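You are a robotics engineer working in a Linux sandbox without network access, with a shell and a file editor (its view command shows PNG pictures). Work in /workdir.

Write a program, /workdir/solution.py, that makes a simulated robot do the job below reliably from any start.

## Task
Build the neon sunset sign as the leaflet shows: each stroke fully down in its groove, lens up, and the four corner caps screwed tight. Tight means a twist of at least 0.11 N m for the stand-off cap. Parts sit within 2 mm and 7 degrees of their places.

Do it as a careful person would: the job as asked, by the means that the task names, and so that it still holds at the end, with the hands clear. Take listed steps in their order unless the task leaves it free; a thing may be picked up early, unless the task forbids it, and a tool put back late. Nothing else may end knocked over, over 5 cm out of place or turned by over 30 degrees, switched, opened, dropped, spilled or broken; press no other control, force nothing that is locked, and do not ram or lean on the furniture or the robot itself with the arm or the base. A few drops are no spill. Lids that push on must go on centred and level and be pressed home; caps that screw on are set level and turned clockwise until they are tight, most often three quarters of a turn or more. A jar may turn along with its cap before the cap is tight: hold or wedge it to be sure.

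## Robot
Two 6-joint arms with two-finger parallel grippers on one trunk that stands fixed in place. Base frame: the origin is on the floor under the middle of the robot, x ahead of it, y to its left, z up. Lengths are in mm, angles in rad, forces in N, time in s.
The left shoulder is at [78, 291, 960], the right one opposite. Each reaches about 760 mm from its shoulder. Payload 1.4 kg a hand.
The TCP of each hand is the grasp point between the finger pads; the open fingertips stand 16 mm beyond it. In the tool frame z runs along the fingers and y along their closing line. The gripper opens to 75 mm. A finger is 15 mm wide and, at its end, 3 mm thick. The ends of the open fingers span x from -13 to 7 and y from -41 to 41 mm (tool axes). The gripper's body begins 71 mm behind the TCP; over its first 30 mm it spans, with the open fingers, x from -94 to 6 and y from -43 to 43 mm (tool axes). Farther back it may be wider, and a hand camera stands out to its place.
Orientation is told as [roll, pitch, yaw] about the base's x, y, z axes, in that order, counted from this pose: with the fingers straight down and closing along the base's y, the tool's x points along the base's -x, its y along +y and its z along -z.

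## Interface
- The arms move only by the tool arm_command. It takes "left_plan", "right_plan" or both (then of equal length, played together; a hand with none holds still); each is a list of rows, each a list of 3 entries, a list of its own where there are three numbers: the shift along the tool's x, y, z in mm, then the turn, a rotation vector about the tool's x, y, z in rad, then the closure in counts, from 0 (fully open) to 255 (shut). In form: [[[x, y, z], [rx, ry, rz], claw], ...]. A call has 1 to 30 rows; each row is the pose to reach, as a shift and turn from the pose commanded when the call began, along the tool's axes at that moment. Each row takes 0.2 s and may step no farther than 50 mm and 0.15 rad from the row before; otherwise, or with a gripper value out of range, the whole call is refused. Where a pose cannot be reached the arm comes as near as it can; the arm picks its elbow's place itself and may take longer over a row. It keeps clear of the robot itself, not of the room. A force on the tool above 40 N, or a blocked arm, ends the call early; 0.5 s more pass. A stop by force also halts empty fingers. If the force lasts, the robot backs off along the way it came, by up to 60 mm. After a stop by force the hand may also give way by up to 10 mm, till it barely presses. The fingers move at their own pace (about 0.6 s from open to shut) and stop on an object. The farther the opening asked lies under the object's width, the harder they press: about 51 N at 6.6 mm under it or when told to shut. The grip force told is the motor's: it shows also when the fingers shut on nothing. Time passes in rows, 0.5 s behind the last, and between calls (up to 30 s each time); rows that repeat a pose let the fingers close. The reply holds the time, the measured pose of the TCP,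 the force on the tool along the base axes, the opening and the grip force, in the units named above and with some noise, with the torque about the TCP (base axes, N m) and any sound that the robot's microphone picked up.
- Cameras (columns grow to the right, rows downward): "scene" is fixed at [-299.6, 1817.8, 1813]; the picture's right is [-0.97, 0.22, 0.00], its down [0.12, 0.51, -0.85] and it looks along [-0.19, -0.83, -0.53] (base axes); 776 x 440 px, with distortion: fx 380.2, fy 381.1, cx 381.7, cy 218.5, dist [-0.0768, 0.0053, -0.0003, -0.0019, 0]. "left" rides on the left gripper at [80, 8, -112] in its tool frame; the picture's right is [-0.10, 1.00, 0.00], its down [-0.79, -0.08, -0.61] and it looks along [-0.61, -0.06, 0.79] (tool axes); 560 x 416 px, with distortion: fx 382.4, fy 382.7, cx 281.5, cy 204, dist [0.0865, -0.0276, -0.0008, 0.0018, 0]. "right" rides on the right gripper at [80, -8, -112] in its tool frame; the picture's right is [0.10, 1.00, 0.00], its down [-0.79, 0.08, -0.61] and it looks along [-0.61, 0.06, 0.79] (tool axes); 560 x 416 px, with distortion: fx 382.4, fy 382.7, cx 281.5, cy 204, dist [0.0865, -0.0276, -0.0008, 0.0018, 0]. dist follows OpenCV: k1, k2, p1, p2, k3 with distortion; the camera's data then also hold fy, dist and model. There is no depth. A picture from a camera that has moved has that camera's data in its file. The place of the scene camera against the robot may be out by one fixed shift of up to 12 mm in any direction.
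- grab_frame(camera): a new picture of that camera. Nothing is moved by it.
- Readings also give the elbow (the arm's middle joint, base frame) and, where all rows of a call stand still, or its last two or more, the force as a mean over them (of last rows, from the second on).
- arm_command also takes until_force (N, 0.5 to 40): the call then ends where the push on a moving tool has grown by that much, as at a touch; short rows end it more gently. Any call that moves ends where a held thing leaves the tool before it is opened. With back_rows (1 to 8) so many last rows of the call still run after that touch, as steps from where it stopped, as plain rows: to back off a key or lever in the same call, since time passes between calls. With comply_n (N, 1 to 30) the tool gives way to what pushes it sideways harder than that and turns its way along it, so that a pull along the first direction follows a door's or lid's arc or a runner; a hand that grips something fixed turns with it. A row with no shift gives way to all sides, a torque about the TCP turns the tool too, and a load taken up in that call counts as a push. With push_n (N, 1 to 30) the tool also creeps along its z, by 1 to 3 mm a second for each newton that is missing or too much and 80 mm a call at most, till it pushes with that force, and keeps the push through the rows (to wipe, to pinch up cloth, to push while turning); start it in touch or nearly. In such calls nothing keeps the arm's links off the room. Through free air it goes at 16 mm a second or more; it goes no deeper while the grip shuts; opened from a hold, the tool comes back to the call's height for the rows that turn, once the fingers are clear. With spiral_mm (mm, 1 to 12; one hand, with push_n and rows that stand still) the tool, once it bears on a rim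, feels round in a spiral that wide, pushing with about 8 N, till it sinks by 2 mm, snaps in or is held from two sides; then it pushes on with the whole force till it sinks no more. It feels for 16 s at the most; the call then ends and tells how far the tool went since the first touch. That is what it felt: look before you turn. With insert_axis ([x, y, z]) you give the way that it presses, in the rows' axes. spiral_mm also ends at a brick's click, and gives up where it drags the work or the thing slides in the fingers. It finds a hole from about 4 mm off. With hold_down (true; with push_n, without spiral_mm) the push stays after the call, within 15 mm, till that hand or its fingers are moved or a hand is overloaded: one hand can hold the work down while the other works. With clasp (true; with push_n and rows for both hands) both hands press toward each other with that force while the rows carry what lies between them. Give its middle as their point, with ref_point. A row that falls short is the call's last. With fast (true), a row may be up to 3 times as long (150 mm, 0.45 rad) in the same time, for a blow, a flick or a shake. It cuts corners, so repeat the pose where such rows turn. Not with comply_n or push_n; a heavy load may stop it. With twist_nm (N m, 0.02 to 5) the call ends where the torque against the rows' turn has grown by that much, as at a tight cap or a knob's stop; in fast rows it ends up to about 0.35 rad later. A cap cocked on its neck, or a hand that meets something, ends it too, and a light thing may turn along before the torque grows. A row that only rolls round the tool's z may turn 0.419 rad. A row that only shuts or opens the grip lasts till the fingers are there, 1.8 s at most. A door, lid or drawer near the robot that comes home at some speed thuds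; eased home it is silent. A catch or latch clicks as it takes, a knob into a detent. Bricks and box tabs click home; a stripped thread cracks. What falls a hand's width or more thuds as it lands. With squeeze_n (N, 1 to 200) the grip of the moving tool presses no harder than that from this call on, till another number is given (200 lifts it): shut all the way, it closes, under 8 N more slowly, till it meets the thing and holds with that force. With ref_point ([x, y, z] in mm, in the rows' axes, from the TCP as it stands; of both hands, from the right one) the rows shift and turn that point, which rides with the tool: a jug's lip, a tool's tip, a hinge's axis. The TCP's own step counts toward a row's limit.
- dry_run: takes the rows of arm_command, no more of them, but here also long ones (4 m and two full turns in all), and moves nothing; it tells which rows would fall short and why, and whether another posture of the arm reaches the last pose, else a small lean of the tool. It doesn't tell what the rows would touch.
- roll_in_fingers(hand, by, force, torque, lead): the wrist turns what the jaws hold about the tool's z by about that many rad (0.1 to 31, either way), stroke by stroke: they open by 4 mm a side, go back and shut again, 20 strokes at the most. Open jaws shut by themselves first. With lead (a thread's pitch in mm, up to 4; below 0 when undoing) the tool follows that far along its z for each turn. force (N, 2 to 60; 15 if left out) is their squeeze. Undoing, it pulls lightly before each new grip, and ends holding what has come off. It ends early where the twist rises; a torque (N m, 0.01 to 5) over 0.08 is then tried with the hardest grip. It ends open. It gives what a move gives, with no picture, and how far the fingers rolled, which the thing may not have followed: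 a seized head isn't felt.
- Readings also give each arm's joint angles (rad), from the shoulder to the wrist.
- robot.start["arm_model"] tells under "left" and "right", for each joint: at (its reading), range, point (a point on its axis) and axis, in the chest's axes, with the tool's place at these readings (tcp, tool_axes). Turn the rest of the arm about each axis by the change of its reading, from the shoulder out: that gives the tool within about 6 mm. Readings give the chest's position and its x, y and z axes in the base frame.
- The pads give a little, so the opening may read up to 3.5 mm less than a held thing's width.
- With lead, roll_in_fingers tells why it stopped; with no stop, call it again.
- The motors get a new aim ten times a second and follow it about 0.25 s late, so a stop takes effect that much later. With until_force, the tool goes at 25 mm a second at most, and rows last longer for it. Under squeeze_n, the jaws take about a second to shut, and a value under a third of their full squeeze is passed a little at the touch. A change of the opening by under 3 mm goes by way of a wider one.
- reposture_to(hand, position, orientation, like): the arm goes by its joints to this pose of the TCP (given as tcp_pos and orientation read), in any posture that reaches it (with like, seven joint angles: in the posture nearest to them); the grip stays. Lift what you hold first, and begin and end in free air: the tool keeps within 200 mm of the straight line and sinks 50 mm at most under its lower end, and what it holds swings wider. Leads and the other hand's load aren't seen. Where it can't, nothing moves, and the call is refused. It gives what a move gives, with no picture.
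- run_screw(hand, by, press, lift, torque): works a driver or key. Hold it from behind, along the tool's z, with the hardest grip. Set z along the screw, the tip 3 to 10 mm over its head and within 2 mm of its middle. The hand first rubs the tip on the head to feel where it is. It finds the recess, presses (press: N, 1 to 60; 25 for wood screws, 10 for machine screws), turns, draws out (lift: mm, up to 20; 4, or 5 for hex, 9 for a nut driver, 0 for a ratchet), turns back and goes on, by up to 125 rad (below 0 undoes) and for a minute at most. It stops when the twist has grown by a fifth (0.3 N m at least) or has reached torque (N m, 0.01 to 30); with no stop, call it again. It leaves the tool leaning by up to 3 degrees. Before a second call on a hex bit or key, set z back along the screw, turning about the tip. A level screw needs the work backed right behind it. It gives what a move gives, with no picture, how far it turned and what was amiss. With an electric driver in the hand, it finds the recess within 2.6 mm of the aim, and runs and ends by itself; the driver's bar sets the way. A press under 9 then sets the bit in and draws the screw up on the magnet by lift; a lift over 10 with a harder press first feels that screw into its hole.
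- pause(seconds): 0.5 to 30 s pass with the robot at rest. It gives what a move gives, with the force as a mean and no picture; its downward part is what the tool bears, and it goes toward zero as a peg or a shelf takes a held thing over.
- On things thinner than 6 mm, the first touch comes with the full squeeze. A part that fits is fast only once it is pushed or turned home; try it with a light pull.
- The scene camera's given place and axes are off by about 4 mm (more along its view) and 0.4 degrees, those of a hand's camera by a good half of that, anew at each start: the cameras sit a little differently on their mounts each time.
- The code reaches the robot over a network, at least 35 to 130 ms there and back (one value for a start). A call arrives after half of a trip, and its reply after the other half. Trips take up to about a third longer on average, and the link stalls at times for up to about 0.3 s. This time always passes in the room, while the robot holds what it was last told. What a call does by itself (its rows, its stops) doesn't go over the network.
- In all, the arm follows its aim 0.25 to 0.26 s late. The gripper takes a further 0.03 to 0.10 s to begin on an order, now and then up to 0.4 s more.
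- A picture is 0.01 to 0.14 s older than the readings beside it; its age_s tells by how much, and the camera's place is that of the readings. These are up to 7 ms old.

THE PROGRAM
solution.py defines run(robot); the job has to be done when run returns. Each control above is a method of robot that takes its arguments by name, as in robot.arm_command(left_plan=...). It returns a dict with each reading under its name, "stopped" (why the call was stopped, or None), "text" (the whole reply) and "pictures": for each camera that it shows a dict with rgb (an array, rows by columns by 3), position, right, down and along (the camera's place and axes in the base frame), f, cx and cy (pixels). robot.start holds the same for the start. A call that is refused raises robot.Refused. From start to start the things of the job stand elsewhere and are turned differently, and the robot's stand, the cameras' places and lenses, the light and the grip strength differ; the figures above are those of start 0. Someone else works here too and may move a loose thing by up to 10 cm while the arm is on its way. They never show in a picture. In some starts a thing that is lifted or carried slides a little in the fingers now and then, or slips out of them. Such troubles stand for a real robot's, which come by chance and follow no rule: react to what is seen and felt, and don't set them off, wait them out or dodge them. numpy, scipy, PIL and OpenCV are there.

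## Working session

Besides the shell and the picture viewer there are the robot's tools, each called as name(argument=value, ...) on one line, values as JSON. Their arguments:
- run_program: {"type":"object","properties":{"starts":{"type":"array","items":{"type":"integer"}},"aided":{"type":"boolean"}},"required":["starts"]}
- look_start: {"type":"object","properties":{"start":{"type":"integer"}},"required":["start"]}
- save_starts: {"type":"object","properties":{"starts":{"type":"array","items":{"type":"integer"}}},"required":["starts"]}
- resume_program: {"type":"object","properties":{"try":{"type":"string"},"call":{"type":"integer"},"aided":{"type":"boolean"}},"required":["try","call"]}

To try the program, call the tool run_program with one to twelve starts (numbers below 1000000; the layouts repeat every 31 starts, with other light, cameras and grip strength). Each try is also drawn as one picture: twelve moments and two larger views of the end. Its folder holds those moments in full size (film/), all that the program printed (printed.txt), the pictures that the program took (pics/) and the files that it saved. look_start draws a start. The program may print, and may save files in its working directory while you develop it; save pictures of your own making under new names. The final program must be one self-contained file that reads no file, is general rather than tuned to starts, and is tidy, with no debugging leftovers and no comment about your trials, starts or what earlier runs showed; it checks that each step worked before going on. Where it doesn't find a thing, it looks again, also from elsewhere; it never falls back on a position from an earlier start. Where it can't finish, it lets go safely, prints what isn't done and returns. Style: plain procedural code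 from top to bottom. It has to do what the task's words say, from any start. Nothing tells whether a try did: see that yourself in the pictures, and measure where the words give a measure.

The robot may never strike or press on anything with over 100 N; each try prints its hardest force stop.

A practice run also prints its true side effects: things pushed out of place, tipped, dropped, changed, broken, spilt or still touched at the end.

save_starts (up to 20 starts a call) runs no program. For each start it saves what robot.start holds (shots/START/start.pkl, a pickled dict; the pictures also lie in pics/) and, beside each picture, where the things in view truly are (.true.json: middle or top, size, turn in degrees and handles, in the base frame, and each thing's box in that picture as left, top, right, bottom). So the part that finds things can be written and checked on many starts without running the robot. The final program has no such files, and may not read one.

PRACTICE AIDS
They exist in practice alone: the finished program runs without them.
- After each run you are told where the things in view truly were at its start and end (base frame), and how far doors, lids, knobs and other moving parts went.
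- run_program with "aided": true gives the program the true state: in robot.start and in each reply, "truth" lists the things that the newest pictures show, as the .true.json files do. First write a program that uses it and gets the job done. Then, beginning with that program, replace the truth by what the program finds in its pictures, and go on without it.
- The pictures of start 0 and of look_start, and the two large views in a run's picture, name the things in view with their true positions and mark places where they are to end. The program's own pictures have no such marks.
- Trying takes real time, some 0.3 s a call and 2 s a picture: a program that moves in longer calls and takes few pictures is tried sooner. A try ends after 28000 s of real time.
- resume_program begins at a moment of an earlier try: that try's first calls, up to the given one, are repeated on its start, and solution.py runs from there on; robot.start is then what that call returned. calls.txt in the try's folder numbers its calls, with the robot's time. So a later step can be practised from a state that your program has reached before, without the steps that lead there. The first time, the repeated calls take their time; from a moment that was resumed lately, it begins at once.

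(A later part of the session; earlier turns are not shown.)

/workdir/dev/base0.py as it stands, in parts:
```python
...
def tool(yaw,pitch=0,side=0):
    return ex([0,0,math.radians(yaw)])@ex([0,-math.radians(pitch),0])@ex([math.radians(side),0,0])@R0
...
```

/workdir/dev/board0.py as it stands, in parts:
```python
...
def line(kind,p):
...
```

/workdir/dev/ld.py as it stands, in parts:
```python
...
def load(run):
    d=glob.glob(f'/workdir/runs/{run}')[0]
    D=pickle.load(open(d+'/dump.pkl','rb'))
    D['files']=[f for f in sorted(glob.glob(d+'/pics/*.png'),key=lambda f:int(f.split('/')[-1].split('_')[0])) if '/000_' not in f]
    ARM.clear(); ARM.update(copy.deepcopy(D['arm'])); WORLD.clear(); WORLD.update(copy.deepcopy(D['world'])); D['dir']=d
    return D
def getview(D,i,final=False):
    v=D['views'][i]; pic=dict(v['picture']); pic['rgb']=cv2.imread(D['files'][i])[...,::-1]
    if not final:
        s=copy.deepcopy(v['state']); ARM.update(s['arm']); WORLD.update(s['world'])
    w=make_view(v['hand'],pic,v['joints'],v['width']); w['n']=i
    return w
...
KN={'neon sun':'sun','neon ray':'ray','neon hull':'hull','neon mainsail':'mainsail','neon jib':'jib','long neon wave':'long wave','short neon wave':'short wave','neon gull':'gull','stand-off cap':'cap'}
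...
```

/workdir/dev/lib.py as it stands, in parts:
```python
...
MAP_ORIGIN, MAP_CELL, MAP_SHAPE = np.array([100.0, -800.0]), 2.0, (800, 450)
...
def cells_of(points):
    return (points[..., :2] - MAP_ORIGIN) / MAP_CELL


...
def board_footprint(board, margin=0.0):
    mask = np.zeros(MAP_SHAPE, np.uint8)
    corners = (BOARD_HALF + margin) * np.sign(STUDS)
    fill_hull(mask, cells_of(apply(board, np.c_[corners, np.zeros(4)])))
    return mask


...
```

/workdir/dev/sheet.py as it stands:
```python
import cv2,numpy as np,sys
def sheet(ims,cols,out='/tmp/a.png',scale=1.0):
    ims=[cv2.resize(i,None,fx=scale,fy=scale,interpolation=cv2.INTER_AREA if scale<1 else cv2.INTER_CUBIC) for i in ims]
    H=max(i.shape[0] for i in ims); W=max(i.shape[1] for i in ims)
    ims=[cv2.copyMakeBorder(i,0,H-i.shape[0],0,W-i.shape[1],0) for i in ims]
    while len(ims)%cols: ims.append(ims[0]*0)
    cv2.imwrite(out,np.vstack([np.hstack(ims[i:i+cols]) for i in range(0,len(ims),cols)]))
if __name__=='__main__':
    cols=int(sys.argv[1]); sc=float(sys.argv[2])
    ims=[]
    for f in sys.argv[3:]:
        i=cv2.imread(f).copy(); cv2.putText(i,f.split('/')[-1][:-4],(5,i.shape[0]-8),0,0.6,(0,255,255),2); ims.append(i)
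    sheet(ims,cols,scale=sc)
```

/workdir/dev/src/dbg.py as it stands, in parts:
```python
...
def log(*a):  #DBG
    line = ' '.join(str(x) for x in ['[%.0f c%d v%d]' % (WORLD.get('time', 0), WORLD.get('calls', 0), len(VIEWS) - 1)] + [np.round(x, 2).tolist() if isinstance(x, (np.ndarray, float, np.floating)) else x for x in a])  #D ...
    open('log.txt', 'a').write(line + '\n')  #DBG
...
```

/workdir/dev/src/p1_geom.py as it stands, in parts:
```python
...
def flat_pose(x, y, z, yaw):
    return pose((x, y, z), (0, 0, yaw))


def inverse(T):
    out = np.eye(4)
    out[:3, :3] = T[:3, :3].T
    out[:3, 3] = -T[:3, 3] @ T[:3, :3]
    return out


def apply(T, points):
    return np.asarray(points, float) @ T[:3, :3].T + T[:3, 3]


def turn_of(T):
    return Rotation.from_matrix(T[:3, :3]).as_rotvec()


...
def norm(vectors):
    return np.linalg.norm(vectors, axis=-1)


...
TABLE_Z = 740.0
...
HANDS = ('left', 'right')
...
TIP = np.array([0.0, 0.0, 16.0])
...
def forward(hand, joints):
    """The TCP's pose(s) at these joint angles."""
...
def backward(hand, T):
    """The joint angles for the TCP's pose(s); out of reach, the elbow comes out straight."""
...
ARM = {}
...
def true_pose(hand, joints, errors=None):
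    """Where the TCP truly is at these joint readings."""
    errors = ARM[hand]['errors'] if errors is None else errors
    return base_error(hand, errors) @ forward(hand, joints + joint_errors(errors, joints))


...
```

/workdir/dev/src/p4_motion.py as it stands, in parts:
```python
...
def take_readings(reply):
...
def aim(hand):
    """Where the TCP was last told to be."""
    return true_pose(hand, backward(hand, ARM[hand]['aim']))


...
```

```bash
cd /workdir/runs; g(){ awk -v a=$2 -v b=$3 '{t=substr($1,2)+0} t>=a && t<=b' 016_start$1/log.txt | sed 's/np.float64//g' | cut -c1-150; }; g 5 385 416; echo; g 6 243 305 | grep -v "  I\|settle"; cd ../dev;  cat > t.py <<'E'
from ld import *
ims=[]
for s,idx in ((5,[73,74,75,76,78,79]),(6,[50,53,54,55,58,63])):
    D=load('016_start%d'%s)
    for i in idx:
        im=cv2.imread(D['files'][i]); cv2.putText(im,'s%d v%d'%(s,i),(5,im.shape[0]-8),0,0.7,(0,255,255),2); ims.append(im[:300]); cv2.putText(ims[-1],'s%d v%d'%(s,i),(5,290),0,0.7,(0,255,255),2)
sheet(ims,3,scale=0.8)
E
python3 t.py
```

```text
[388 c258 v74]   grip [0.02, -1.08, 0.0] [-0.0, -0.0, -1.68] 47 0.87
[391 c260 v74] DOWN hull [12.0, 7.32, 24.64]
[394 c263 v74] PLAN hull ('left', (1.7), [424.0, 191.0, 740.0], 'tilt', 22, 'skew', 0, '')
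[403 c266 v75]   take_in hull [('hull', [442.0, 178.0, 740.0], 0.43)]
[403 c266 v75] PLAN hull ('left', (1.6), [442.0, 178.0, 740.0], 'tilt', 22, 'skew', 0, '')
[404 c268 v76]   take_in hull [('hull', [457.0, 163.0, 740.0], 0.38)]
[404 c268 v76] SEARCH hull [441.68, 178.07, 740.0]
[407 c270 v77]   take_in hull [('hull', [453.0, 163.0, 740.0], 0.35)]
[410 c272 v78]   take_in hull [('hull', [454.0, 163.0, 740.0], 0.52)]
[410 c272 v78] PLAN hull ('left', (1.6), [454.0, 163.0, 740.0], 'tilt', 22, 'skew', 0, '')
[413 c273 v78] TEXT stops so far: 1, the hardest at 40 N stopped in row 8 (left hand): the force on the tool passed its limit at 40 N (the readings ar
[413 c273 v78] STOPPED stopped in row 8 (left hand): the force on the tool passed its limit at 40 N (the readings are from after the stop); the comman
[413 c274 v79]   refit hull [2.81, -0.41, -0.0] -0.93 40 0.53 ((0.7103724222837796), (0.986581274778896))
[413 c274 v79]   settle [5.01, -2.44, -48.38] [0.57, -0.6, -1.86]
[414 c275 v79] TEXT stops so far: 1, the hardest at 40 N
[414 c275 v79]   settle [-5.31, 1.76, -14.38] [0.63, 1.42, -0.58]
[416 c276 v79] TEXT stops so far: 1, the hardest at 40 N
[416 c276 v79]   settle [-5.31, 1.76, -14.48] [0.63, 1.42, -0.58]
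[416 c277 v80]   refit hull [0.9, -9.81, -0.0] -14.56 13 0.15 ((0.5679806918744972), (0.9659628685839097))
[416 c277 v80]   settle [-5.31, 1.76, -28.48] [0.63, 1.42, -0.58]

[249 c155 v50]   take_in ray []
[249 c155 v50] SEARCH ray [521.82, 305.78, 740.0]
[253 c157 v51]   take_in ray []
[256 c159 v52]   take_in ray [('ray', [620.0, 302.0, 740.0], 0.93)]
[256 c159 v52] PLAN ray ('left', (2.5), [620.0, 302.0, 740.0], 'tilt', 35, 'skew', 0, '')
[261 c161 v53]   refit ray [-0.43, -0.28, 0.0] -0.67 22 0.44 ((0.6598382749326146), (1.0))
[263 c163 v54]   refit ray [-0.61, -0.13, 0.0] 0.61 20 0.4 ((0.6510359869138496), (1.0))
[269 c168 v54] closed 14.1 60.0
[272 c171 v54] PLAN ray ('right', (2.9), [725.0, -336.0, 740.0], 'tilt', 46, 'skew', 0, '')
[280 c174 v55]   refit ray [3.31, 3.46, 0.0] 0.77 46 0.92 ((0.9484953703703703), (1.0))
[284 c177 v56]   refit ray [-6.15, -1.87, -0.01] 0.1 25 0.5 ((0.7201540436456996), (1.0))
[289 c181 v56] closed 18.9 0.1
[292 c184 v56] PLAN ray ('left', (4.0), [619.0, 301.0, 740.0], 'tilt', 35, 'skew', 0, '')
[300 c187 v57]   refit ray [1.82, -3.02, 0.0] 16.7 20 0.4 ((0.6948853615520282), (1.0))
[300 c187 v57] PLAN ray ('left', (3.7), [621.0, 298.0, 740.0], 'tilt', 35, 'skew', 0, '')
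[302 c189 v58]   refit ray [-0.69, -0.21, -0.0] 3.53 10 0.2 ((0.6160550458715597), (1.0))
[302 c189 v58]   take_in ray []
[302 c189 v58] SEARCH ray [620.62, 298.21, 740.0]
[305 c191 v59]   take_in ray [('ray', [617.0, 299.0, 740.0], 0.39)]
```

View /tmp/a.png

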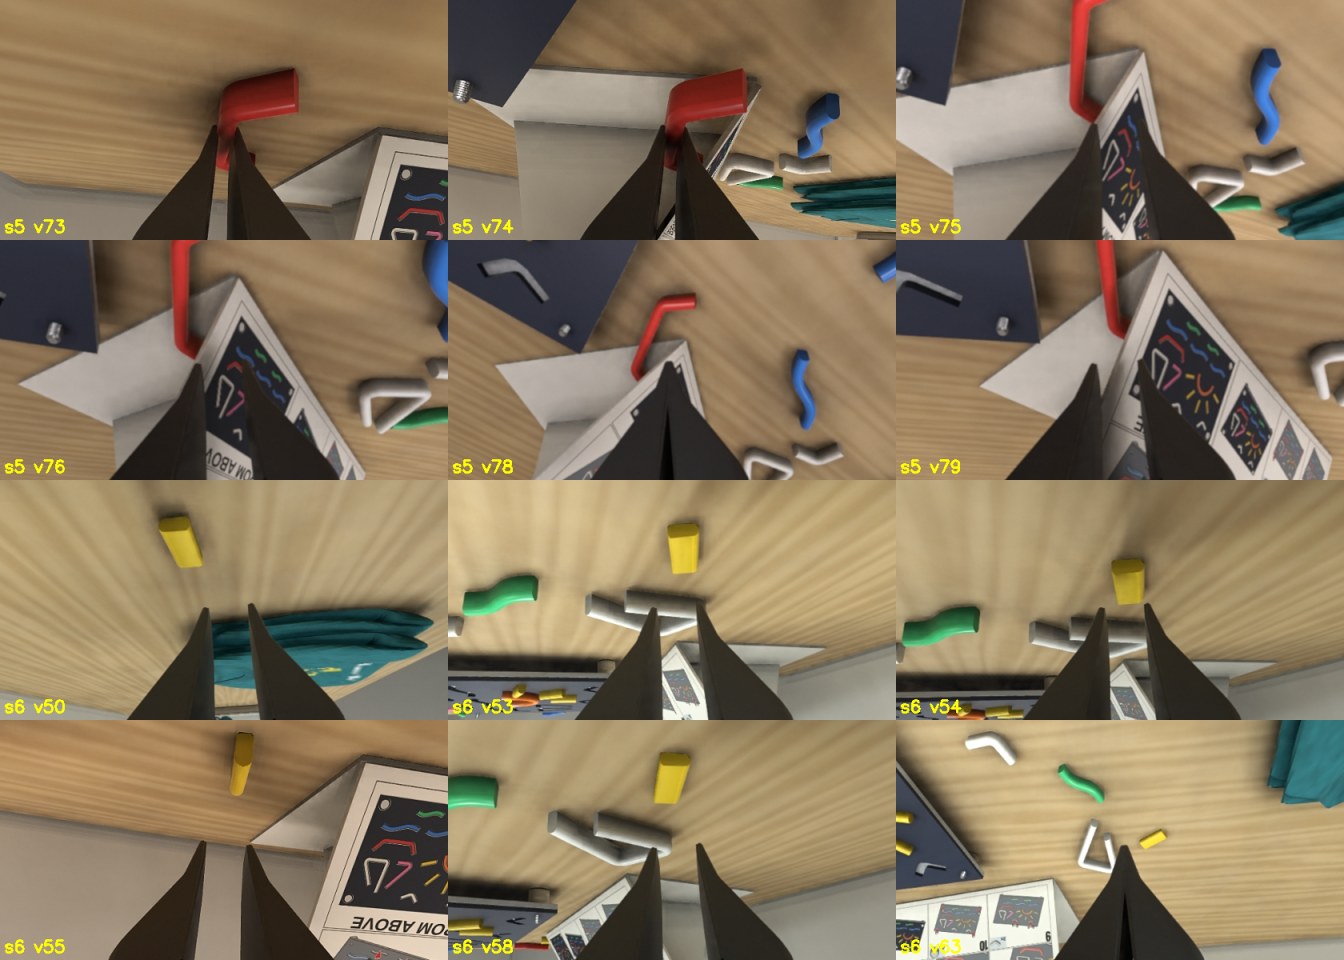

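```bash
cd /workdir/dev; cat > moved.py <<'E'
from ld import *
import sys
for d in sorted(glob.glob('/workdir/runs/%s_start*'%sys.argv[1])):
    D=load(d.split('/')[-1]); seen=[]; s=d.split('start')[1]
    vt={}
    for l in open(d+'/log.txt'):
        m=re.match(r'\[(\d+) c\d+ v(\d+)',l)
        if m: vt.setdefault(int(m.group(2)),m.group(1))
    downs=[]
    for i,v in enumerate(D['views']):
        ARM.update(v['state']['arm']); tip=apply(true_pose(v['hand'],v['joints']),TIP)
        for t in v['truth'] or []:
            c=np.array(t['centre'])
            if 'neon' in t['name'] and c[2]>765 or 'cap' in t['name'] and c[2]>765: continue
            if 'neon' in t['name'] or 'cap' in t['name']:
                if ARM[v['hand']]['held'] and norm(c-tip)<60 and KN[t['name']]==ARM[v['hand']]['held']['kind']: seen.append((t['name'],c)); continue
            if not any(n==t['name'] and norm(c-p)<7 for n,p in seen):
                if i>30 :
                    th=[x for x in v['state']['world']['things'] if x['kind']==KN.get(t['name']) and norm(x['pose'][:2,3]-c[:2])<14]
                    if not th: print(s,'v%d t%s'%(i,vt.get(i)),t['name'],t['centre'],t.get('yaw'),'tilt',t.get('tilt'),'tip',tip.round())
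                seen.append((t['name'],c))
E
python3 moved.py 016; cat t15.py; python3 -c "
import json;print([ (t['name'],t['centre'],t.get('size'),t.get('yaw')) for t in json.load(open('/workdir/shots/5/pics/000_scene.true.json'))['things'] if 'neon' not in t['name'] and 'cap' not in t['name']])"
```

```text
0 v31 t106 neon sun [528.0, 247.0, 748.0] 121.0 tilt 0 tip [485. 300. 763.]
0 v112 t615 grooved backboard [467.0, 30.0, 760.0] -104.0 tilt 0 tip [ 427. -121.  797.]
0 v161 t1071 grooved backboard [475.0, 33.0, 760.0] -106.0 tilt 0 tip [612. 152. 808.]
2 v41 t185 neon ray [471.0, 240.0, 748.0] 82.0 tilt 0 tip [460. 232. 789.]
2 v82 t478 neon hull [283.0, 68.0, 748.0] -120.0 tilt 0 tip [258.  64. 790.]
2 v102 t606 neon mainsail [284.0, 66.0, 748.0] -18.0 tilt 0 tip [246.  75. 790.]
2 v121 t718 neon mainsail [283.0, 85.0, 748.0] -21.0 tilt 0 tip [247. 104. 792.]
2 v157 t938 long neon wave [285.0, -54.0, 748.0] 60.0 tilt 0 tip [265. -56. 787.]
2 v163 t994 long neon wave [286.0, 42.0, 748.0] -60.0 tilt 0 tip [270.  41. 790.]
2 v192 t1189 neon gull [284.0, 39.0, 748.0] -20.0 tilt 0 tip [258.  42. 790.]
2 v205 t1254 stand-off cap [611.0, 136.0, 747.0] 76.0 tilt 0 tip [607. 118. 820.]
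2 v219 t1323 stand-off cap [617.0, -173.0, 747.0] -38.0 tilt 0 tip [ 587. -182.  804.]
5 v34 t126 neon sun [498.0, 199.0, 748.0] 62.0 tilt 0 tip [492. 191. 788.]
5 v74 t388 grooved backboard [376.0, -53.0, 760.0] -86.0 tilt 0 tip [427. 178. 778.]
5 v74 t388 neon mainsail [517.0, 364.0, 748.0] -74.0 tilt 0 tip [427. 178. 778.]
5 v74 t388 short neon wave [521.0, 423.0, 748.0] -60.0 tilt 0 tip [427. 178. 778.]
5 v74 t388 leaflet [613.0, 305.0, 873.0] -135.0 tilt 0 tip [427. 178. 778.]
5 v75 t403 leaflet [624.0, 297.0, 873.0] -132.0 tilt 0 tip [434. 185. 794.]
5 v76 t404 leaflet [636.0, 291.0, 873.0] -129.0 tilt 0 tip [453. 172. 794.]
5 v80 t416 leaflet [652.0, 286.0, 873.0] -126.0 tilt 0 tip [470. 151. 775.]
5 v81 t429 neon hull [471.0, 155.0, 750.0] 0.0 tilt 4 tip [422. 152. 790.]
5 v81 t429 leaflet [661.0, 281.0, 873.0] -124.0 tilt 0 tip [422. 152. 790.]
5 v84 t436 leaflet [670.0, 276.0, 873.0] -121.0 tilt 0 tip [495. 129. 772.]
5 v85 t448 leaflet [676.0, 271.0, 873.0] -119.0 tilt 0 tip [450. 139. 788.]
5 v100 t516 neon hull [535.0, 137.0, 750.0] -4.0 tilt 3 tip [654. 236. 815.]
5 v100 t516 leaflet [727.0, 287.0, 873.0] -114.0 tilt 0 tip [654. 236. 815.]
5 v109 t548 neon hull [544.0, 131.0, 749.0] -9.0 tilt 3 tip [ 416. -167.  793.]
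6 v50 t249 neon ray [573.0, 312.0, 744.0] 94.0 tilt 91 tip [523. 305. 792.]
6 v52 t256 neon ray [625.0, 311.0, 744.0] 114.0 tilt 90 tip [488. 268. 849.]
6 v185 t1106 grooved backboard [532.0, -101.0, 760.0] -85.0 tilt 0 tip [ 612. -263.  804.]
7 v94 t536 long neon wave [365.0, 185.0, 748.0] 6.0 tilt 0 tip [416. 181. 789.]
7 v95 t544 long neon wave [335.0, 182.0, 748.0] 8.0 tilt 0 tip [377. 182. 793.]
from ld import *
import sys
D=load(sys.argv[1])
W=D['world']
im=np.zeros(MAP_SHAPE+(3,),np.uint8)
im[W['table']>0]=(90,120,150)
f=W['fixtures']-TABLE_Z
im[f>1]=np.c_[f[f>1]*0+60,np.clip(f[f>1],0,255),f[f>1]*0+200].astype(np.uint8)
im[W['unseen']>0]//=2
im[board_footprint(W['board'])>0]=(60,60,60)
for t in truth(sys.argv[1].split('start')[1]):
    c=cells_of(np.array(t['centre'],float)); cv2.circle(im,(int(c[0]),int(c[1])),5,(0,255,0),1)
im=np.ascontiguousarray(im.transpose(1,0,2)[::-1,::-1])
cv2.imwrite('/tmp/a.png',im)
[('grooved backboard', [396.0, -61.0, 760.0], [340.0, 240.0, 40.0], -92.0)]
```

```bash
cd /workdir/dev; cat > t.py <<'E'
from ld import *
ims=[]
for s in (0,2,4,5,6,7):
    D=load('016_start%d'%s); last=None
    W=D['world']
    im=np.zeros(MAP_SHAPE+(3,),np.uint8)
    im[W['table']>0]=(90,120,150)
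    f=W['fixtures']-TABLE_Z
    im[f>1]=np.c_[f[f>1]*0+60,np.clip(f[f>1],0,255),f[f>1]*0+200].astype(np.uint8)
    im[W['unseen']>0]//=2
    im[board_footprint(D['views'][31]['state']['world']['board'])>0]=(60,60,60)
    for i,v in enumerate(D['views']):
        for t in v['truth'] or []:
            if t['name']=='leaflet' and (last is None or norm(np.array(t['centre'])-last)>4):
                if last is None or s!=5 or i<76: print(s,i,t['centre'],t['size'],t['yaw'])
                if last is None:
                    P=apply(flat_pose(*t['centre'],math.radians(t['yaw'])),np.array([[1,1,0],[1,-1,0],[-1,-1,0],[-1,1,0]])*np.array(t['size'])/2)
                    cv2.polylines(im,[np.int32(cells_of(P))],True,(0,255,0),2)
                last=np.array(t['centre'])
    ims.append(np.ascontiguousarray(im.transpose(1,0,2)[::-1,::-1]))
sheet(ims,3,scale=0.55)
E
python3 t.py
```

```text
0 19 [797.0, 17.0, 873.0] [420.0, 193.0, 265.0] -93.0
5 10 [764.0, -66.0, 873.0] [420.0, 193.0, 265.0] -92.0
5 74 [613.0, 305.0, 873.0] [420.0, 193.0, 265.0] -135.0
5 75 [624.0, 297.0, 873.0] [420.0, 193.0, 265.0] -132.0
6 9 [795.0, -49.0, 873.0] [420.0, 193.0, 265.0] -85.0
7 4 [770.0, -77.0, 873.0] [420.0, 193.0, 265.0] -91.0
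```

View /tmp/a.png

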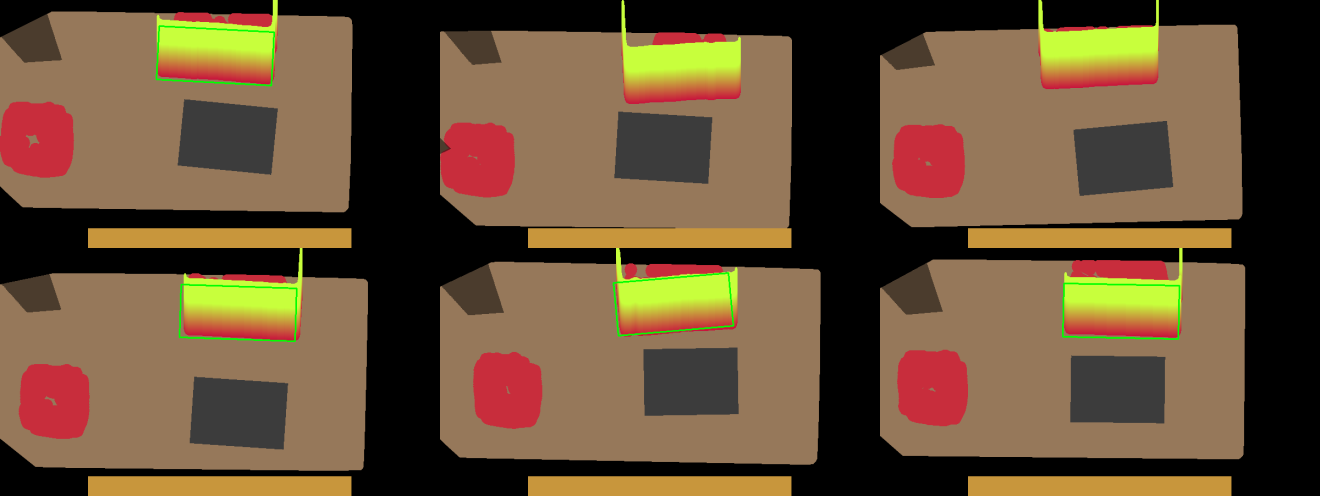

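```bash
cd /workdir/dev; grep -n "spiral\|push_n\|comply" x_*.py base0.py src_v1/*.py | cut -c1-170; grep -l "spiral" ../runs/*/calls.txt 2>/dev/null | head; cat > t.py <<'E'
from ld import *
D=load('016_start4')
getview(D,69)
h=D['views'][69]['hand']
for i,(tag,r,aims) in enumerate(D['trace']):
    if 346<r['t']<381:
        take_readings(r); ARM[h]['aim']=aims[h]
        T=tool(h);A=aim(h)
        print(r['t'],(apply(T,TIP)).round(1),'aim-',(apply(A,TIP)-apply(T,TIP)).round(1),'dturn',np.degrees(turn_of(A@inverse(T))).round(1),'F',r[h+'_force'],'dq',np.degrees(backward(h,aims[h])-ARM[h]['joints']).round(2))
D=load('016_start5'); getview(D,73)
for i,(tag,r,aims) in enumerate(D['trace']):
    if 378<r['t']<389:
        take_readings(r); print(r['t'],apply(tool('right'),TIP).round(),apply(tool('left'),TIP).round())
E
python3 t.py; cat src/p3_parts.py
```

```text
347.4 [ 400.  -186.6  789. ] aim- [-0.7  0.5 -1.9] dturn [-0.   0.   0.4] F [-0.5, -0.5, 0.3] dq [ 0.1   0.18  0.27 -0.38 -0.05 -0.35]
348.7 [ 400.2 -184.1  777.2] aim- [-1.2  0.1 -1.8] dturn [ 0.1  0.  -0.1] F [-0.8, -0.4, 0.5] dq [ 0.02  0.07  0.42 -0.54 -0.11  0.2 ]
350.1 [ 400.3 -184.4  776.3] aim- [ -1.9   0.2 -10.8] dturn [ 0.1  0.2 -0.1] F [-1.4, 0.6, 10.0] dq [ 0.05  1.46  0.96 -2.28 -0.17  0.14]
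353.2 [ 401.  -185.6  776.2] aim- [ -3.1   1.4 -10.8] dturn [0.4 0.9 0.5] F [0.1, 0.1, 7.6] dq [ 0.01  1.71  0.38 -1.26 -0.75 -0.38]
355.2 [ 400.4 -186.4  776.3] aim- [-10.2  -5.  -11.9] dturn [-0.4  2.6 -0.1] F [-1.7, 1.7, 8.2] dq [-0.5   1.63  0.51  0.57 -0.6  -0.33]
357.6 [ 401.3 -186.3  774.8] aim- [ -9.9  -5.6 -13. ] dturn [-0.6  2.6 -0.2] F [-3.5, 0.9, 5.9] dq [-0.47  1.89  0.55  0.32 -0.4  -0.29]
359.6 [ 400.8 -185.2  774.6] aim- [ -5.9  -0.9 -13.8] dturn [-0.2  1.7  0.6] F [-3.2, -1.5, 6.9] dq [-0.01  2.12  0.37 -0.68 -0.49 -0.62]
361.6 [ 400.8 -185.5  774.6] aim- [ -5.9  -0.6 -13.7] dturn [-0.1  1.5  0.6] F [-3.8, -1.7, 7.4] dq [ 0.02  1.94  0.65 -1.04 -0.52 -0.56]
362.8 [ 401.1 -185.6  775. ] aim- [-0.3  0.1 -0.4] dturn [-0.1  0.1  0.1] F [0.8, 0.3, 0.7] dq [ 0.07  0.12 -0.07  0.1   0.07 -0.01]
364.4 [ 399.5 -184.9  791.1] aim- [ 0.1 -1.  -2.6] dturn [-0.4  0.1 -0.1] F [-0.7, -0.5, -0.6] dq [ 0.05  0.56 -0.08 -0.18  0.38  0.13]
365.8 [ 399.5 -186.2  778.5] aim- [ 0.3 -1.5 -1.7] dturn [-0.3 -0.1 -0.1] F [-0.2, 0.4, 1.3] dq [-0.07  0.27  0.14 -0.35  0.34 -0.02]
367.2 [ 399.6 -186.6  777.2] aim- [  0.3  -1.6 -10.4] dturn [-0.3  0.  -0.1] F [-1.9, 0.7, 7.8] dq [-0.09  1.62  0.52 -1.97  0.29 -0.05]
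370.2 [ 399.9 -186.4  777. ] aim- [  0.1  -1.9 -10.2] dturn [-0.4  0.3 -0.2] F [-2.8, -0.9, 7.4] dq [-0.15  1.76  0.22 -1.52  0.25  0.05]
372.2 [ 398.4 -184.8  777.3] aim- [ -8.8  -1.  -11.5] dturn [0.1 1.9 0.1] F [1.5, 0.8, 6.8] dq [ 0.02  1.39  0.86 -0.51 -0.87  0.07]
374.6 [ 400.  -185.8  775.1] aim- [-10.   -1.3 -13.1] dturn [0.3 2.2 0.4] F [2.2, 1.4, 7.4] dq [-0.18  1.58  1.06 -0.57 -1.15 -0.5 ]
376.7 [ 400.5 -186.1  774.7] aim- [ -3.7  -0.7 -13.8] dturn [-0.3  1.3  0.7] F [-4.6, -0.3, 7.0] dq [ 0.01  2.22  0.21 -0.96 -0.25 -0.72]
378.7 [ 400.1 -185.6  774.6] aim- [ -3.3  -1.2 -13.6] dturn [-0.2  1.2  0.7] F [-2.2, -0.1, 7.5] dq [-0.1   2.19  0.22 -1.01 -0.28 -0.77]
379.9 [ 400.  -184.7  775.1] aim- [ 0.  -0.9 -0.5] dturn [ 0.1  0.1 -0.2] F [0.6, -0.2, 0.2] dq [-0.18  0.04  0.06 -0.07 -0.07 -0.01]
378.6 [ 672. -362.  766.] [233. 380. 931.]
380.0 [ 672. -361.  761.] [233. 380. 931.]
381.4 [ 672. -359.  751.] [233. 380. 931.]
382.6 [ 671. -360.  748.] [233. 380. 931.]
383.6 [ 671. -360.  748.] [233. 380. 931.]
387.9 [427. 178. 778.] [233. 380. 931.]

# ---------------------------------------------------------------- colours

COLOUR_OF = {'sun': 'orange', 'ray': 'yellow', 'hull': 'red', 'mainsail': 'white', 'jib': 'pink',
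             'long wave': 'blue', 'short wave': 'green', 'gull': 'white', 'cap': 'white'}

# Each colour's log ratios of red to green and of green to blue, less those of the table's wood.
HUES = [('wood', 0, 0), ('wood', 0.05, 0.1), ('yellow', 0.02, 0.65), ('yellow', 0.07, 1.3),
        ('orange', 0.45, 0.45), ('orange', 0.62, 0.85), ('red', 0.85, -0.2), ('red', 1.1, -0.08),
        ('pink', 0.45, -0.58), ('pink', 0.62, -0.58), ('blue', -0.62, -0.74), ('blue', -0.82, -0.82),
        ('green', -0.85, 0.06), ('green', -1.08, 0.18), ('white', -0.16, -0.26),
        ('other', -0.27, -0.62), ('other', -1.3, -0.4)]
COLOURS = sorted({name for name, *_ in HUES})


def hue_table():
    a, b = np.meshgrid(np.arange(-100, 101) / 50, np.arange(-100, 101) / 50, indexing='ij')
    nearest = np.argmin([np.hypot(a - hue_a, b - hue_b) for _, hue_a, hue_b in HUES], 0)
    return np.array([COLOURS.index(name) for name, *_ in HUES], np.uint8)[nearest]


HUE_TABLE = hue_table()


def log_ratios(image):
    logs = np.log(image + 2)
    return logs[..., 0] - logs[..., 1], logs[..., 1] - logs[..., 2]


def learn_wood(hand, rgb):
    """Takes the table's colour, as this hand's camera shows it, from a picture with enough of it."""
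    image = cv2.blur(rgb.astype(np.float32), (3, 3))
    a, b = log_ratios(image)
    wood = (image[..., 1] > 70) & (a > 0.05) & (a < 0.35) & (b > 0.2) & (b < 0.55)
    if wood.mean() > 0.2:
        ARM[hand]['wood'] = np.median(image[wood], 0)


def colour_mask(view, colour):
    if 'colours' not in view:
        wood = ARM[view['hand']]['wood']
        a, b = (np.clip(np.rint((ratio - own) * 50), -100, 100).astype(int) + 100
                for ratio, own in zip(log_ratios(view['smooth']), log_ratios(wood)))
        bright = view['smooth'].max(2) > 0.3 * wood.max()
        view['colours'] = np.where(bright, HUE_TABLE[a, b], COLOURS.index('other'))
    return np.uint8(view['colours'] == COLOURS.index(colour))


# ---------------------------------------------------------------- outlines

def stroke_creases(mesh):
    """Points on a stroke's mesh edges, their directions, and the normals of the faces beside them."""
    around = np.roll(mesh, -1, 1) - mesh
    along = np.diff(mesh, axis=0)
    faces = unit(np.cross(around[:-1], along))
    creases = [np.dstack([mesh[:-1] + along / 2, unit(along), faces, np.roll(faces, 1, 1)]).reshape(-1, 12)]
    for end, outward in ((0, -unit(along[0].mean(0))), (-1, unit(along[-1].mean(0)))):
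        for corner, edge, face in zip(mesh[end], around[end], faces[end]):
            count = max(1, round(norm(edge) / 1.6))
            creases += [np.r_[corner + edge * (k + 0.5) / count, unit(edge), face, outward] for k in range(count)]
    return np.vstack(creases).reshape(-1, 4, 3)


def cap_creases():
    """The rim of a cap's bright top, in the form of a stroke's creases."""
    angles = np.linspace(0, 2 * math.pi, 40, endpoint=False)
    out = np.c_[np.cos(angles), np.sin(angles), np.zeros(40)]
    up = np.tile([0, 0, 1.0], (40, 1))
    return np.stack([CAP_TOP_RADIUS * out + CAP_HEIGHT * up, np.cross(up, out),
                     up + 0.01 * out, 0.01 * out - up], 1)


CREASES = {kind: stroke_creases(mesh) for kind, mesh in MESHES.items() if kind != 'cap'}
CREASES['cap'] = cap_creases()
SUNK_CREASES = {kind: stroke_creases(stroke_mesh(kind, SUNK_PROFILE)) for kind in LINES}


def silhouette(view, kind, T, margin=0):
    """The pixels that a thing covers at the pose T."""
    mask = np.zeros(view['free'].shape, np.uint8)
    points = apply(inverse(view['camera']) @ T, MESHES[kind])
    pixels = to_pixels(view, points)
    if points[..., 2].min() > 20 and at_pixels(view['free'], pixels).any():
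        for near, far in zip(pixels, pixels[1:]):
            fill_hull(mask, np.vstack([near, far]))
    return cv2.dilate(mask, np.ones((2 * margin + 1,) * 2, np.uint8)) if margin else mask


def measure_thing(view, kind, relative, reach, free, sunk=False):
    """A thing's outline in the picture: its points, pixel normals and how far off they lie."""
    points, directions, one, other = (SUNK_CREASES if sunk else CREASES)[kind].transpose(1, 0, 2)
    sight = inverse(relative)[:3, 3] - points
    pixels = to_pixels(view, apply(relative, points))
    seen = (((one * sight).sum(1) > 0) != ((other * sight).sum(1) > 0)) & at_pixels(free, pixels)
    if seen.sum() < 8:
        return None
    points, pixels, outward = points[seen], pixels[seen], unit(one + other)[seen]
    tangents = to_pixels(view, apply(relative, points + 0.5 * directions[seen])) - pixels
    normals = unit(tangents[:, ::-1] * [1, -1])
    normals *= np.sign(((to_pixels(view, apply(relative, points + 0.5 * outward)) - pixels) * normals).sum(1))[:, None]
    offsets = np.arange(-reach - 3, reach + 3.01, 0.5)
    places = pixels[:, None] + normals[:, None] * offsets[:, None]
    profile = sample(view['smooth'], places)
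    own = sample(colour_mask(view, COLOUR_OF[kind]).astype(np.float32), places)
    change, inside = profile[:, 5:-3] - profile[:, 3:-5], unit(profile[:, :-8])
    # A change of shade counts for less than a change of hue.
    shade = (change * inside).sum(2) * (0.2 if COLOUR_OF[kind] == 'white' else 0.9) ** 0.5
    strength = np.sqrt(np.maximum((change ** 2).sum(2) - shade ** 2, 0))
    if kind == 'cap':
        bluish = profile[..., 2] - 0.4 * profile[..., 0]
        strength = np.maximum(bluish[:, 3:-5] - bluish[:, 5:-3], 0) * (0.1 + own[:, :-8])
    else:
        strength *= cv2.blur(np.clip(own[:, :-8] - own[:, 8:], 0, 1), (3, 1))
    off, strength = peaks(strength, offsets[4:-4], reach)
    found = (strength > 3) & at_pixels(free, pixels + normals * off[:, None])
    return points[found], normals[found], off[found], seen.sum()


def stiffness_about(T, frame, spread):
    """How firmly the pose T is believed in, from its spread along and about another frame's axes."""
    relative = inverse(frame) @ T
    carry = np.zeros((6, 6))
    carry[:3, :3] = carry[3:, 3:] = relative[:3, :3]
    carry[:3, 3:] = np.cross(np.eye(3), relative[:3, 3]) @ relative[:3, :3]
    return carry.T @ np.diag(1 / np.square(spread)) @ carry


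LYING_FLAT = np.diag(1 / np.square([30, 30, 0.05, 0.002, 0.002, 1.0]))


def fit_thing(view, kind, T, stiffness=LYING_FLAT, reaches=(6, 4, 3, 2), free=None, sunk=False):
    """Refines a thing's pose by its outline; None where it isn't seen."""
    free = view['free'] if free is None else free
    relative, moved = inverse(view['camera']) @ T, np.zeros(6)
    for reach in reaches:
        edges = measure_thing(view, kind, relative, reach, free, sunk)
        if edges is None or len(edges[0]) < 8:
            return None
        points, normals, off, tried = edges
        jacobian = edge_jacobian(view, relative, points, normals)
        step, information = robust_step(jacobian, -off, reach / 3, stiffness, stiffness @ moved)
        relative, moved = relative @ pose(step[:3], step[3:]), moved + step
    hits = int((np.abs(jacobian @ step - off) < 1.0).sum())
    return {'kind': kind, 'pose': view['camera'] @ relative, 'hits': hits, 'share': hits / tried,
            'information': information}


def overlap(view, kind, T, free=None):
    """How well a thing's silhouette and the patch of its colour agree, and how much of it is in sight."""
    free = view['free'] if free is None else free
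    if kind == 'cap':
        whole = np.zeros(free.shape, np.uint8)
        fill_hull(whole, project(view, apply(T, CREASES['cap'][:, 0])))
    else:
        whole = silhouette(view, kind, T)
    own = colour_mask(view, COLOUR_OF[kind]) & free
    near = own & cv2.dilate(whole, np.ones((13, 13), np.uint8))
    return ((whole & own).sum() / max(((whole & free) | near).sum(), 1), (whole & free).sum() / max(whole.sum(), 1))


# ---------------------------------------------------------------- finding loose things

CELL = 1.5


def flat_guesses(view, kind, middle, level):
    """The likeliest upright poses of a stroke whose colour shows round this place."""
    run = np.arange(-66, 67) * CELL
    x, y = np.meshgrid(middle[0] + run, middle[1] + run)
    pixels = project(view, np.dstack([x, y, np.full_like(x, level + 8)]))
    votes = at_pixels(view['free'], pixels) * (2.0 * at_pixels(colour_mask(view, COLOUR_OF[kind]), pixels) - 1)
    eye = view['camera'][:3, 3]
    parallax = (middle[:2] - eye[:2]) / (eye[2] - level - 8)
    half = min(52, int((norm(MESHES[kind][..., :2]).max() + 8 * norm(parallax)) / CELL) + 3)
    guesses = []
    for yaw in np.radians(np.arange(0, 180 if kind in REVERSIBLE else 360, 8)):
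        line = apply(pose(turn=(0, 0, yaw)), MESHES[kind][:, 5])[:, :2]
        template = np.zeros((2 * half + 1,) * 2, np.float32)
        cv2.polylines(template, [np.int32(((line + parallax * z) / CELL + half) * 8) for z in (-6, -2, 1, 4)],
                      False, 1, 4, shift=3)
        _, score, _, (col, row) = cv2.minMaxLoc(cv2.matchTemplate(np.float32(votes), template, cv2.TM_CCORR))
        guesses.append((score / template.sum(), score, x[0, col + half], y[row + half, 0], yaw))
    guesses.sort(key=lambda guess: -guess[1])
    best = guesses[:1] + [guess for guess in guesses if abs(wrap(guess[4] - guesses[0][4])) > 0.3][:1]
    return [flat_pose(x, y, level, yaw) for share, _, x, y, yaw in best if share > 0.2]


def patches(view, colour, level):
    """The middles and lengths, on a level, of the patches of a colour that are of a part's size."""
    mask = cv2.morphologyEx(colour_mask(view, colour) & view['free'], cv2.MORPH_OPEN, np.ones((3, 3), np.uint8))
    count, labels, stats, _ = cv2.connectedComponentsWithStats(mask)
    found = []
    for label in np.nonzero(stats[1:, cv2.CC_STAT_AREA] >= 30)[0] + 1:
        points = on_level(view, np.argwhere(labels == label)[::3, ::-1], level + 8)
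        middle, length = points.mean(0), np.ptp(points, axis=0).max()
        sight = middle - view['camera'][:3, 3]
        if 8 < length < 150 and norm(sight) < 600 and norm(sight[:2]) < -1.7 * sight[2]:
            found.append((middle, length))
    return found


def find_things(view, kinds, level=TABLE_Z, where=lambda place: True):
    """The things of these kinds that stand upright on a level in this view."""
    found = []
    for colour in sorted({COLOUR_OF[kind] for kind in kinds}):
        for middle, length in patches(view, colour, level):
            fits = []
            for kind in kinds:
                if COLOUR_OF[kind] != colour or not where(middle) or kind == 'cap' and length > 40:
                    continue
                if kind == 'cap':
                    guesses = [flat_pose(*on_level(view, project(view, middle), level + CAP_HEIGHT)[0, :2], level, 0)]
                else:
                    guesses = flat_guesses(view, kind, middle, level)
                fits += filter(None, [fit_thing(view, kind, guess) for guess in guesses])
            for fit in fits:
                fit['match'], fit['sight'] = overlap(view, fit['kind'], fit['pose'])
                fit['score'] = fit['match'] * fit['share'] * fit['sight'] ** 0.3
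            best = max(fits, key=lambda fit: fit['score'], default=None)
            if best and best['score'] > 0.25:
                found.append(best)
    return found
```

```bash
cd /workdir/dev; cat > t.py <<'E'
from ld import *
def jac(h,q):
    T=forward(h,q); Ts=forward(h,q+1e-4*np.eye(6))
    return np.array([np.r_[(A-T)[:3,3]/1000,turn_of(A@inverse(T))] for A in Ts]).T/1e-4
for s in (0,2,4,5,6,7):
    D=load('016_start%d'%s)
    for h in HANDS:
        X=[];Y=[];prev=None;R=[]
        for tag,r,aims in D['trace']:
            take_readings(r); q=ARM[h]['joints']; qa=backward(h,aims[h])
            if prev is not None and not r['stopped'] and abs(qa-prev[1]).max()>1e-6 and q[2]>0.6:
                X.append(qa-q); Y.append(jac(h,q).T@np.r_[r[h+'_force'],r[h+'_wrist_torque']])
                if apply(forward(h,q),TIP)[2]>815 or abs(q-prev[0]).max()>0.25: R.append(np.r_[qa-q,q-prev[0],q])
            prev=(q,qa)
        X=np.array(X);Y=np.array(Y);R=np.array(R)
        K=[];C=[]
        for j in range(6):
            A=np.c_[X[:,j],np.ones(len(X))]; k=np.linalg.lstsq(A,-Y[:,j],rcond=None)[0]; K.append(k[0]); C.append(np.corrcoef(X[:,j],Y[:,j])[0,1])
        up=[np.degrees(np.median(R[R[:,6+j]>0.03,j])) for j in range(6)]; dn=[np.degrees(np.median(R[R[:,6+j]<-0.03,j])) for j in range(6)]
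        print(s,h[0],'K',np.round(K,0),'r',np.round(C,2),'up',np.round(up,2),'dn',np.round(dn,2))
E
python3 t.py
```

```text
0 l K [32. 43. 42. -2.  6.  2.] r [-0.31 -0.5  -0.39  0.03 -0.35 -0.09] up [ 0.13  0.4  -0.1   0.35  0.35  0.21] dn [-0.15  0.43 -0.08  0.17 -0.28 -0.19]
0 r K [36. 43. 14. 17.  5. -2.] r [-0.33 -0.42 -0.11 -0.18 -0.32  0.06] up [0.1  0.42 0.06 0.26 0.22 0.26] dn [-0.13 -0.25 -0.1   0.04 -0.29 -0.14]
2 l K [13. 34. 29.  0.  7.  0.] r [-0.22 -0.43 -0.33 -0.   -0.5  -0.02] up [-0.03  0.26  0.36  0.03  0.27  0.1 ] dn [-0.02 -0.48  0.22 -0.34 -0.29 -0.26]
2 r K [30. 34. 60. -3.  6.  2.] r [-0.3  -0.4  -0.5   0.05 -0.38 -0.07] up [0.06 0.3  0.33 0.03 0.32 0.21] dn [-0.12 -0.31  0.1  -0.23 -0.24 -0.22]
4 l K [12. 41. 22.  8.  6.  3.] r [-0.12 -0.38 -0.17 -0.09 -0.23 -0.12] up [-0.02  0.33 -0.07  0.29  0.27  0.08] dn [-0.16 -0.13 -0.37  0.04 -0.13 -0.28]
4 r K [21. 47. 34.  9.  7.  3.] r [-0.23 -0.62 -0.27 -0.13 -0.35 -0.15] up [0.08 0.44 0.24 0.09 0.14 0.29] dn [-0.14 -0.16 -0.09 -0.19 -0.25 -0.22]
5 l K [15. 43. 29.  8.  6.  5.] r [-0.19 -0.63 -0.28 -0.14 -0.36 -0.25] up [ 0.12  0.2   0.35 -0.1   0.16  0.17] dn [-0.1  -0.42  0.26 -0.34 -0.16 -0.26]
5 r K [16. 31. 27.  3.  9.  0.] r [-0.2  -0.47 -0.31 -0.07 -0.55 -0.01] up [ 0.15  0.47  0.3  -0.16  0.23  0.43] dn [-0.13 -0.18 -0.09 -0.33 -0.26  0.06]
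6 l K [19. 15. 18.  2. -0.  1.] r [-0.15 -0.2  -0.15 -0.02  0.01 -0.03] up [0.17 0.34 0.15 0.11 0.31 0.21] dn [-0.08 -0.1  -0.21 -0.04 -0.17 -0.28]
6 r K [33. 22. 15. -4.  8.  3.] r [-0.33 -0.36 -0.28  0.08 -0.49 -0.13] up [0.08 0.42 0.23 0.22 0.29 0.22] dn [-0.14 -0.28 -0.18 -0.23 -0.31 -0.24]
7 l K [24. 46. 24.  1.  4.  4.] r [-0.24 -0.56 -0.22 -0.02 -0.23 -0.18] up [ 0.12  0.34 -0.01  0.25  0.24  0.21] dn [-0.13 -0.28  0.12  0.02 -0.27 -0.19]
7 r K [21. 40. 37.  6.  5.  3.] r [-0.25 -0.47 -0.3  -0.08 -0.31 -0.12] up [0.09 0.32 0.32 0.07 0.26 0.19] dn [-0.17 -0.27  0.29 -0.35 -0.29 -0.18]
```

```bash
cd /workdir/dev; cat > t.py <<'E'
from ld import *
def jac(h,q):
    T=forward(h,q); Ts=forward(h,q+1e-4*np.eye(6))
    return np.array([np.r_[(A-T)[:3,3]/1000,turn_of(A@inverse(T))] for A in Ts]).T/1e-4
AX=[];AY=[]
for s in (0,2,4,5,6,7):
    D=load('016_start%d'%s)
    for h in HANDS:
        X=[];Y=[];prev=None
        for tag,r,aims in D['trace']:
            take_readings(r); q=ARM[h]['joints']; qa=backward(h,aims[h])
            if prev is not None and not r['stopped'] and abs(qa-prev[1]).max()>1e-6 and q[2]>0.7 and abs(qa-q).max()>0.02:
                X.append(qa-q); Y.append(-jac(h,q).T@np.r_[r[h+'_force'],r[h+'_wrist_torque']])
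            prev=(q,qa)
        AX+=X;AY+=Y
AX=np.array(AX);AY=np.array(AY); print(len(AX))
np.set_printoptions(precision=1)
M=np.linalg.lstsq(np.c_[AX,np.ones(len(AX))],AY,rcond=None)[0].T; print(M); print('res',np.round((np.c_[AX,np.ones(len(AX))]@M.T-AY).std(0)*100), 'tot',np.round(AY.std(0)*100))
im=np.full((600,900,3),255,np.uint8)
for j in range(6):
    ox,oy=150+300*(j%3),150+300*(j//3); cv2.line(im,(ox-140,oy),(ox+140,oy),(0,0,0)); cv2.line(im,(ox,oy-140),(ox,oy+140),(0,0,0))
    sy=20 if j<3 else 100
    for x,y in zip(np.degrees(AX[:,j]),AY[:,j]): cv2.circle(im,(int(ox+np.clip(x*35,-145,145)),int(oy-np.clip(y*sy,-145,145))),1,(200,0,0),-1)
cv2.imwrite('/tmp/a.png',im)
E
python3 t.py
```

```text
605
[[44.4 -2.6 -0.1 -1.1 -5.5 -7.4  0. ]
 [12.3 46.7 33.8 -5.  -2.2 -9.7  0.1]
 [28.9 13.5 33.6  4.  -3.1 -9.9  0.1]
 [17.9 -9.2 17.9  8.4 -0.3 -2.9  0. ]
 [-5.1  1.2  0.3  0.7  7.4  0.7 -0. ]
 [ 2.2 -0.5  0.8  0.1 -1.   3.2 -0. ]]
res [ 36.  75. 110.  81.  13.  12.] tot [ 42. 104. 122.  87.  17.  12.]
```

View /tmp/a.png

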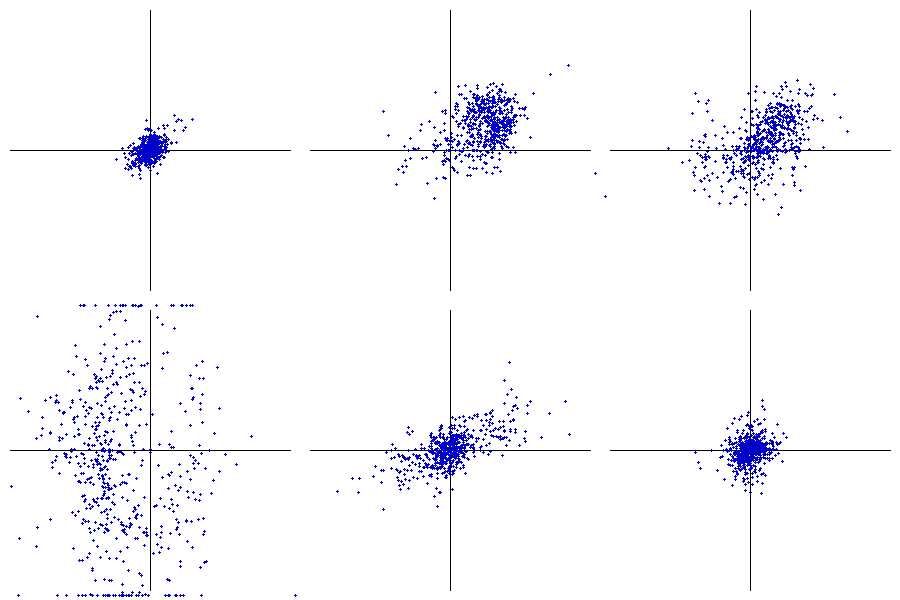

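```bash
cd /workdir/dev; cat > t.py <<'E'
from ld import *
def jac(h,q):
    T=forward(h,q); Ts=forward(h,q+1e-4*np.eye(6))
    return np.array([np.r_[(A-T)[:3,3]/1000,turn_of(A@inverse(T))] for A in Ts]).T/1e-4
for runs in (['016_start%d'%s for s in (0,2,4,5,6,7)],)+tuple(['016_start%d'%s] for s in (0,2,4,5,6,7)):
    A=[];Y=[]
    for run in runs:
        D=load(run)
        for h in HANDS:
            prev=None
            for tag,r,aims in D['trace']:
                take_readings(r); q=ARM[h]['joints']; qa=backward(h,aims[h])
                if prev is not None and not r['stopped'] and abs(qa-prev[1]).max()>1e-6 and q[2]>1.0 and abs(qa-q).max()>0.02:
                    A.append(-np.linalg.inv(jac(h,q).T)*(qa-q)); Y.append(np.r_[r[h+'_force'],r[h+'_wrist_torque']])
                prev=(q,qa)
    A=np.array(A);Y=np.array(Y)
    for name,sl in (('F',slice(0,3)),('T',slice(3,6))):
        a=A[:,sl].reshape(-1,6);y=Y[:,sl].ravel(); K=np.linalg.lstsq(a,y,rcond=None)[0]
        print(runs[-1] if len(runs)==1 else 'all',name,len(A),K.round(1),'res',(A[:,sl]@K-Y[:,sl]).std(0).round(2),'tot',Y[:,sl].std(0).round(2))
E
python3 t.py
```

```text
all F 474 [47.2 39.   7.8 16.  -5.9 -8.7] res [2.75 1.9  1.49] tot [2.8  1.96 2.33]
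all T 474 [8.1 1.  0.5 0.7 1.5 3. ] res [0.09 0.08 0.04] tot [0.09 0.09 0.05]
016_start0 F 51 [ 58.9  31.5  15.1   9.7 -19.   -5. ] res [2.57 1.54 1.26] tot [2.76 1.82 2.22]
016_start0 T 51 [11.6  1.3 -0.4  0.4  1.3  5.3] res [0.09 0.08 0.06] tot [0.09 0.09 0.08]
016_start2 F 110 [43.2 40.4  5.1 11.6  1.7  1.5] res [2.83 2.23 1.25] tot [2.95 2.33 1.94]
016_start2 T 110 [16.5 -0.8  1.2  0.6  1.7  3.5] res [0.07 0.06 0.03] tot [0.09 0.08 0.04]
016_start4 F 71 [47.3 47.  16.7 30.5 -3.8 15.3] res [1.93 1.59 1.36] tot [2.41 2.25 2.26]
016_start4 T 71 [ 2.6  2.7  0.9  0.9 -0.1  4.6] res [0.12 0.05 0.04] tot [0.13 0.06 0.05]
016_start5 F 107 [ 41.8  33.4   4.5  15.5  -3.1 -25.5] res [2.47 1.73 1.79] tot [2.39 1.75 2.36]
016_start5 T 107 [ 6.6  2.5 -0.6  1.3  3.1  0.8] res [0.07 0.1  0.04] tot [0.08 0.11 0.05]
016_start6 F 75 [46.8 39.4  6.5 13.7  6.4  2.7] res [3.22 1.51 1.31] tot [3.37 1.61 2.13]
016_start6 T 75 [ 3.  -0.1  1.   0.5  0.5  1.8] res [0.09 0.07 0.05] tot [0.09 0.08 0.04]
016_start7 F 60 [49.  40.5 11.3 20.6  7.6 -6. ] res [2.55 1.5  1.29] tot [2.69 1.61 2.52]
016_start7 T 60 [14.7  1.   0.   1.   0.6  2.9] res [0.08 0.05 0.04] tot [0.08 0.06 0.04]
```

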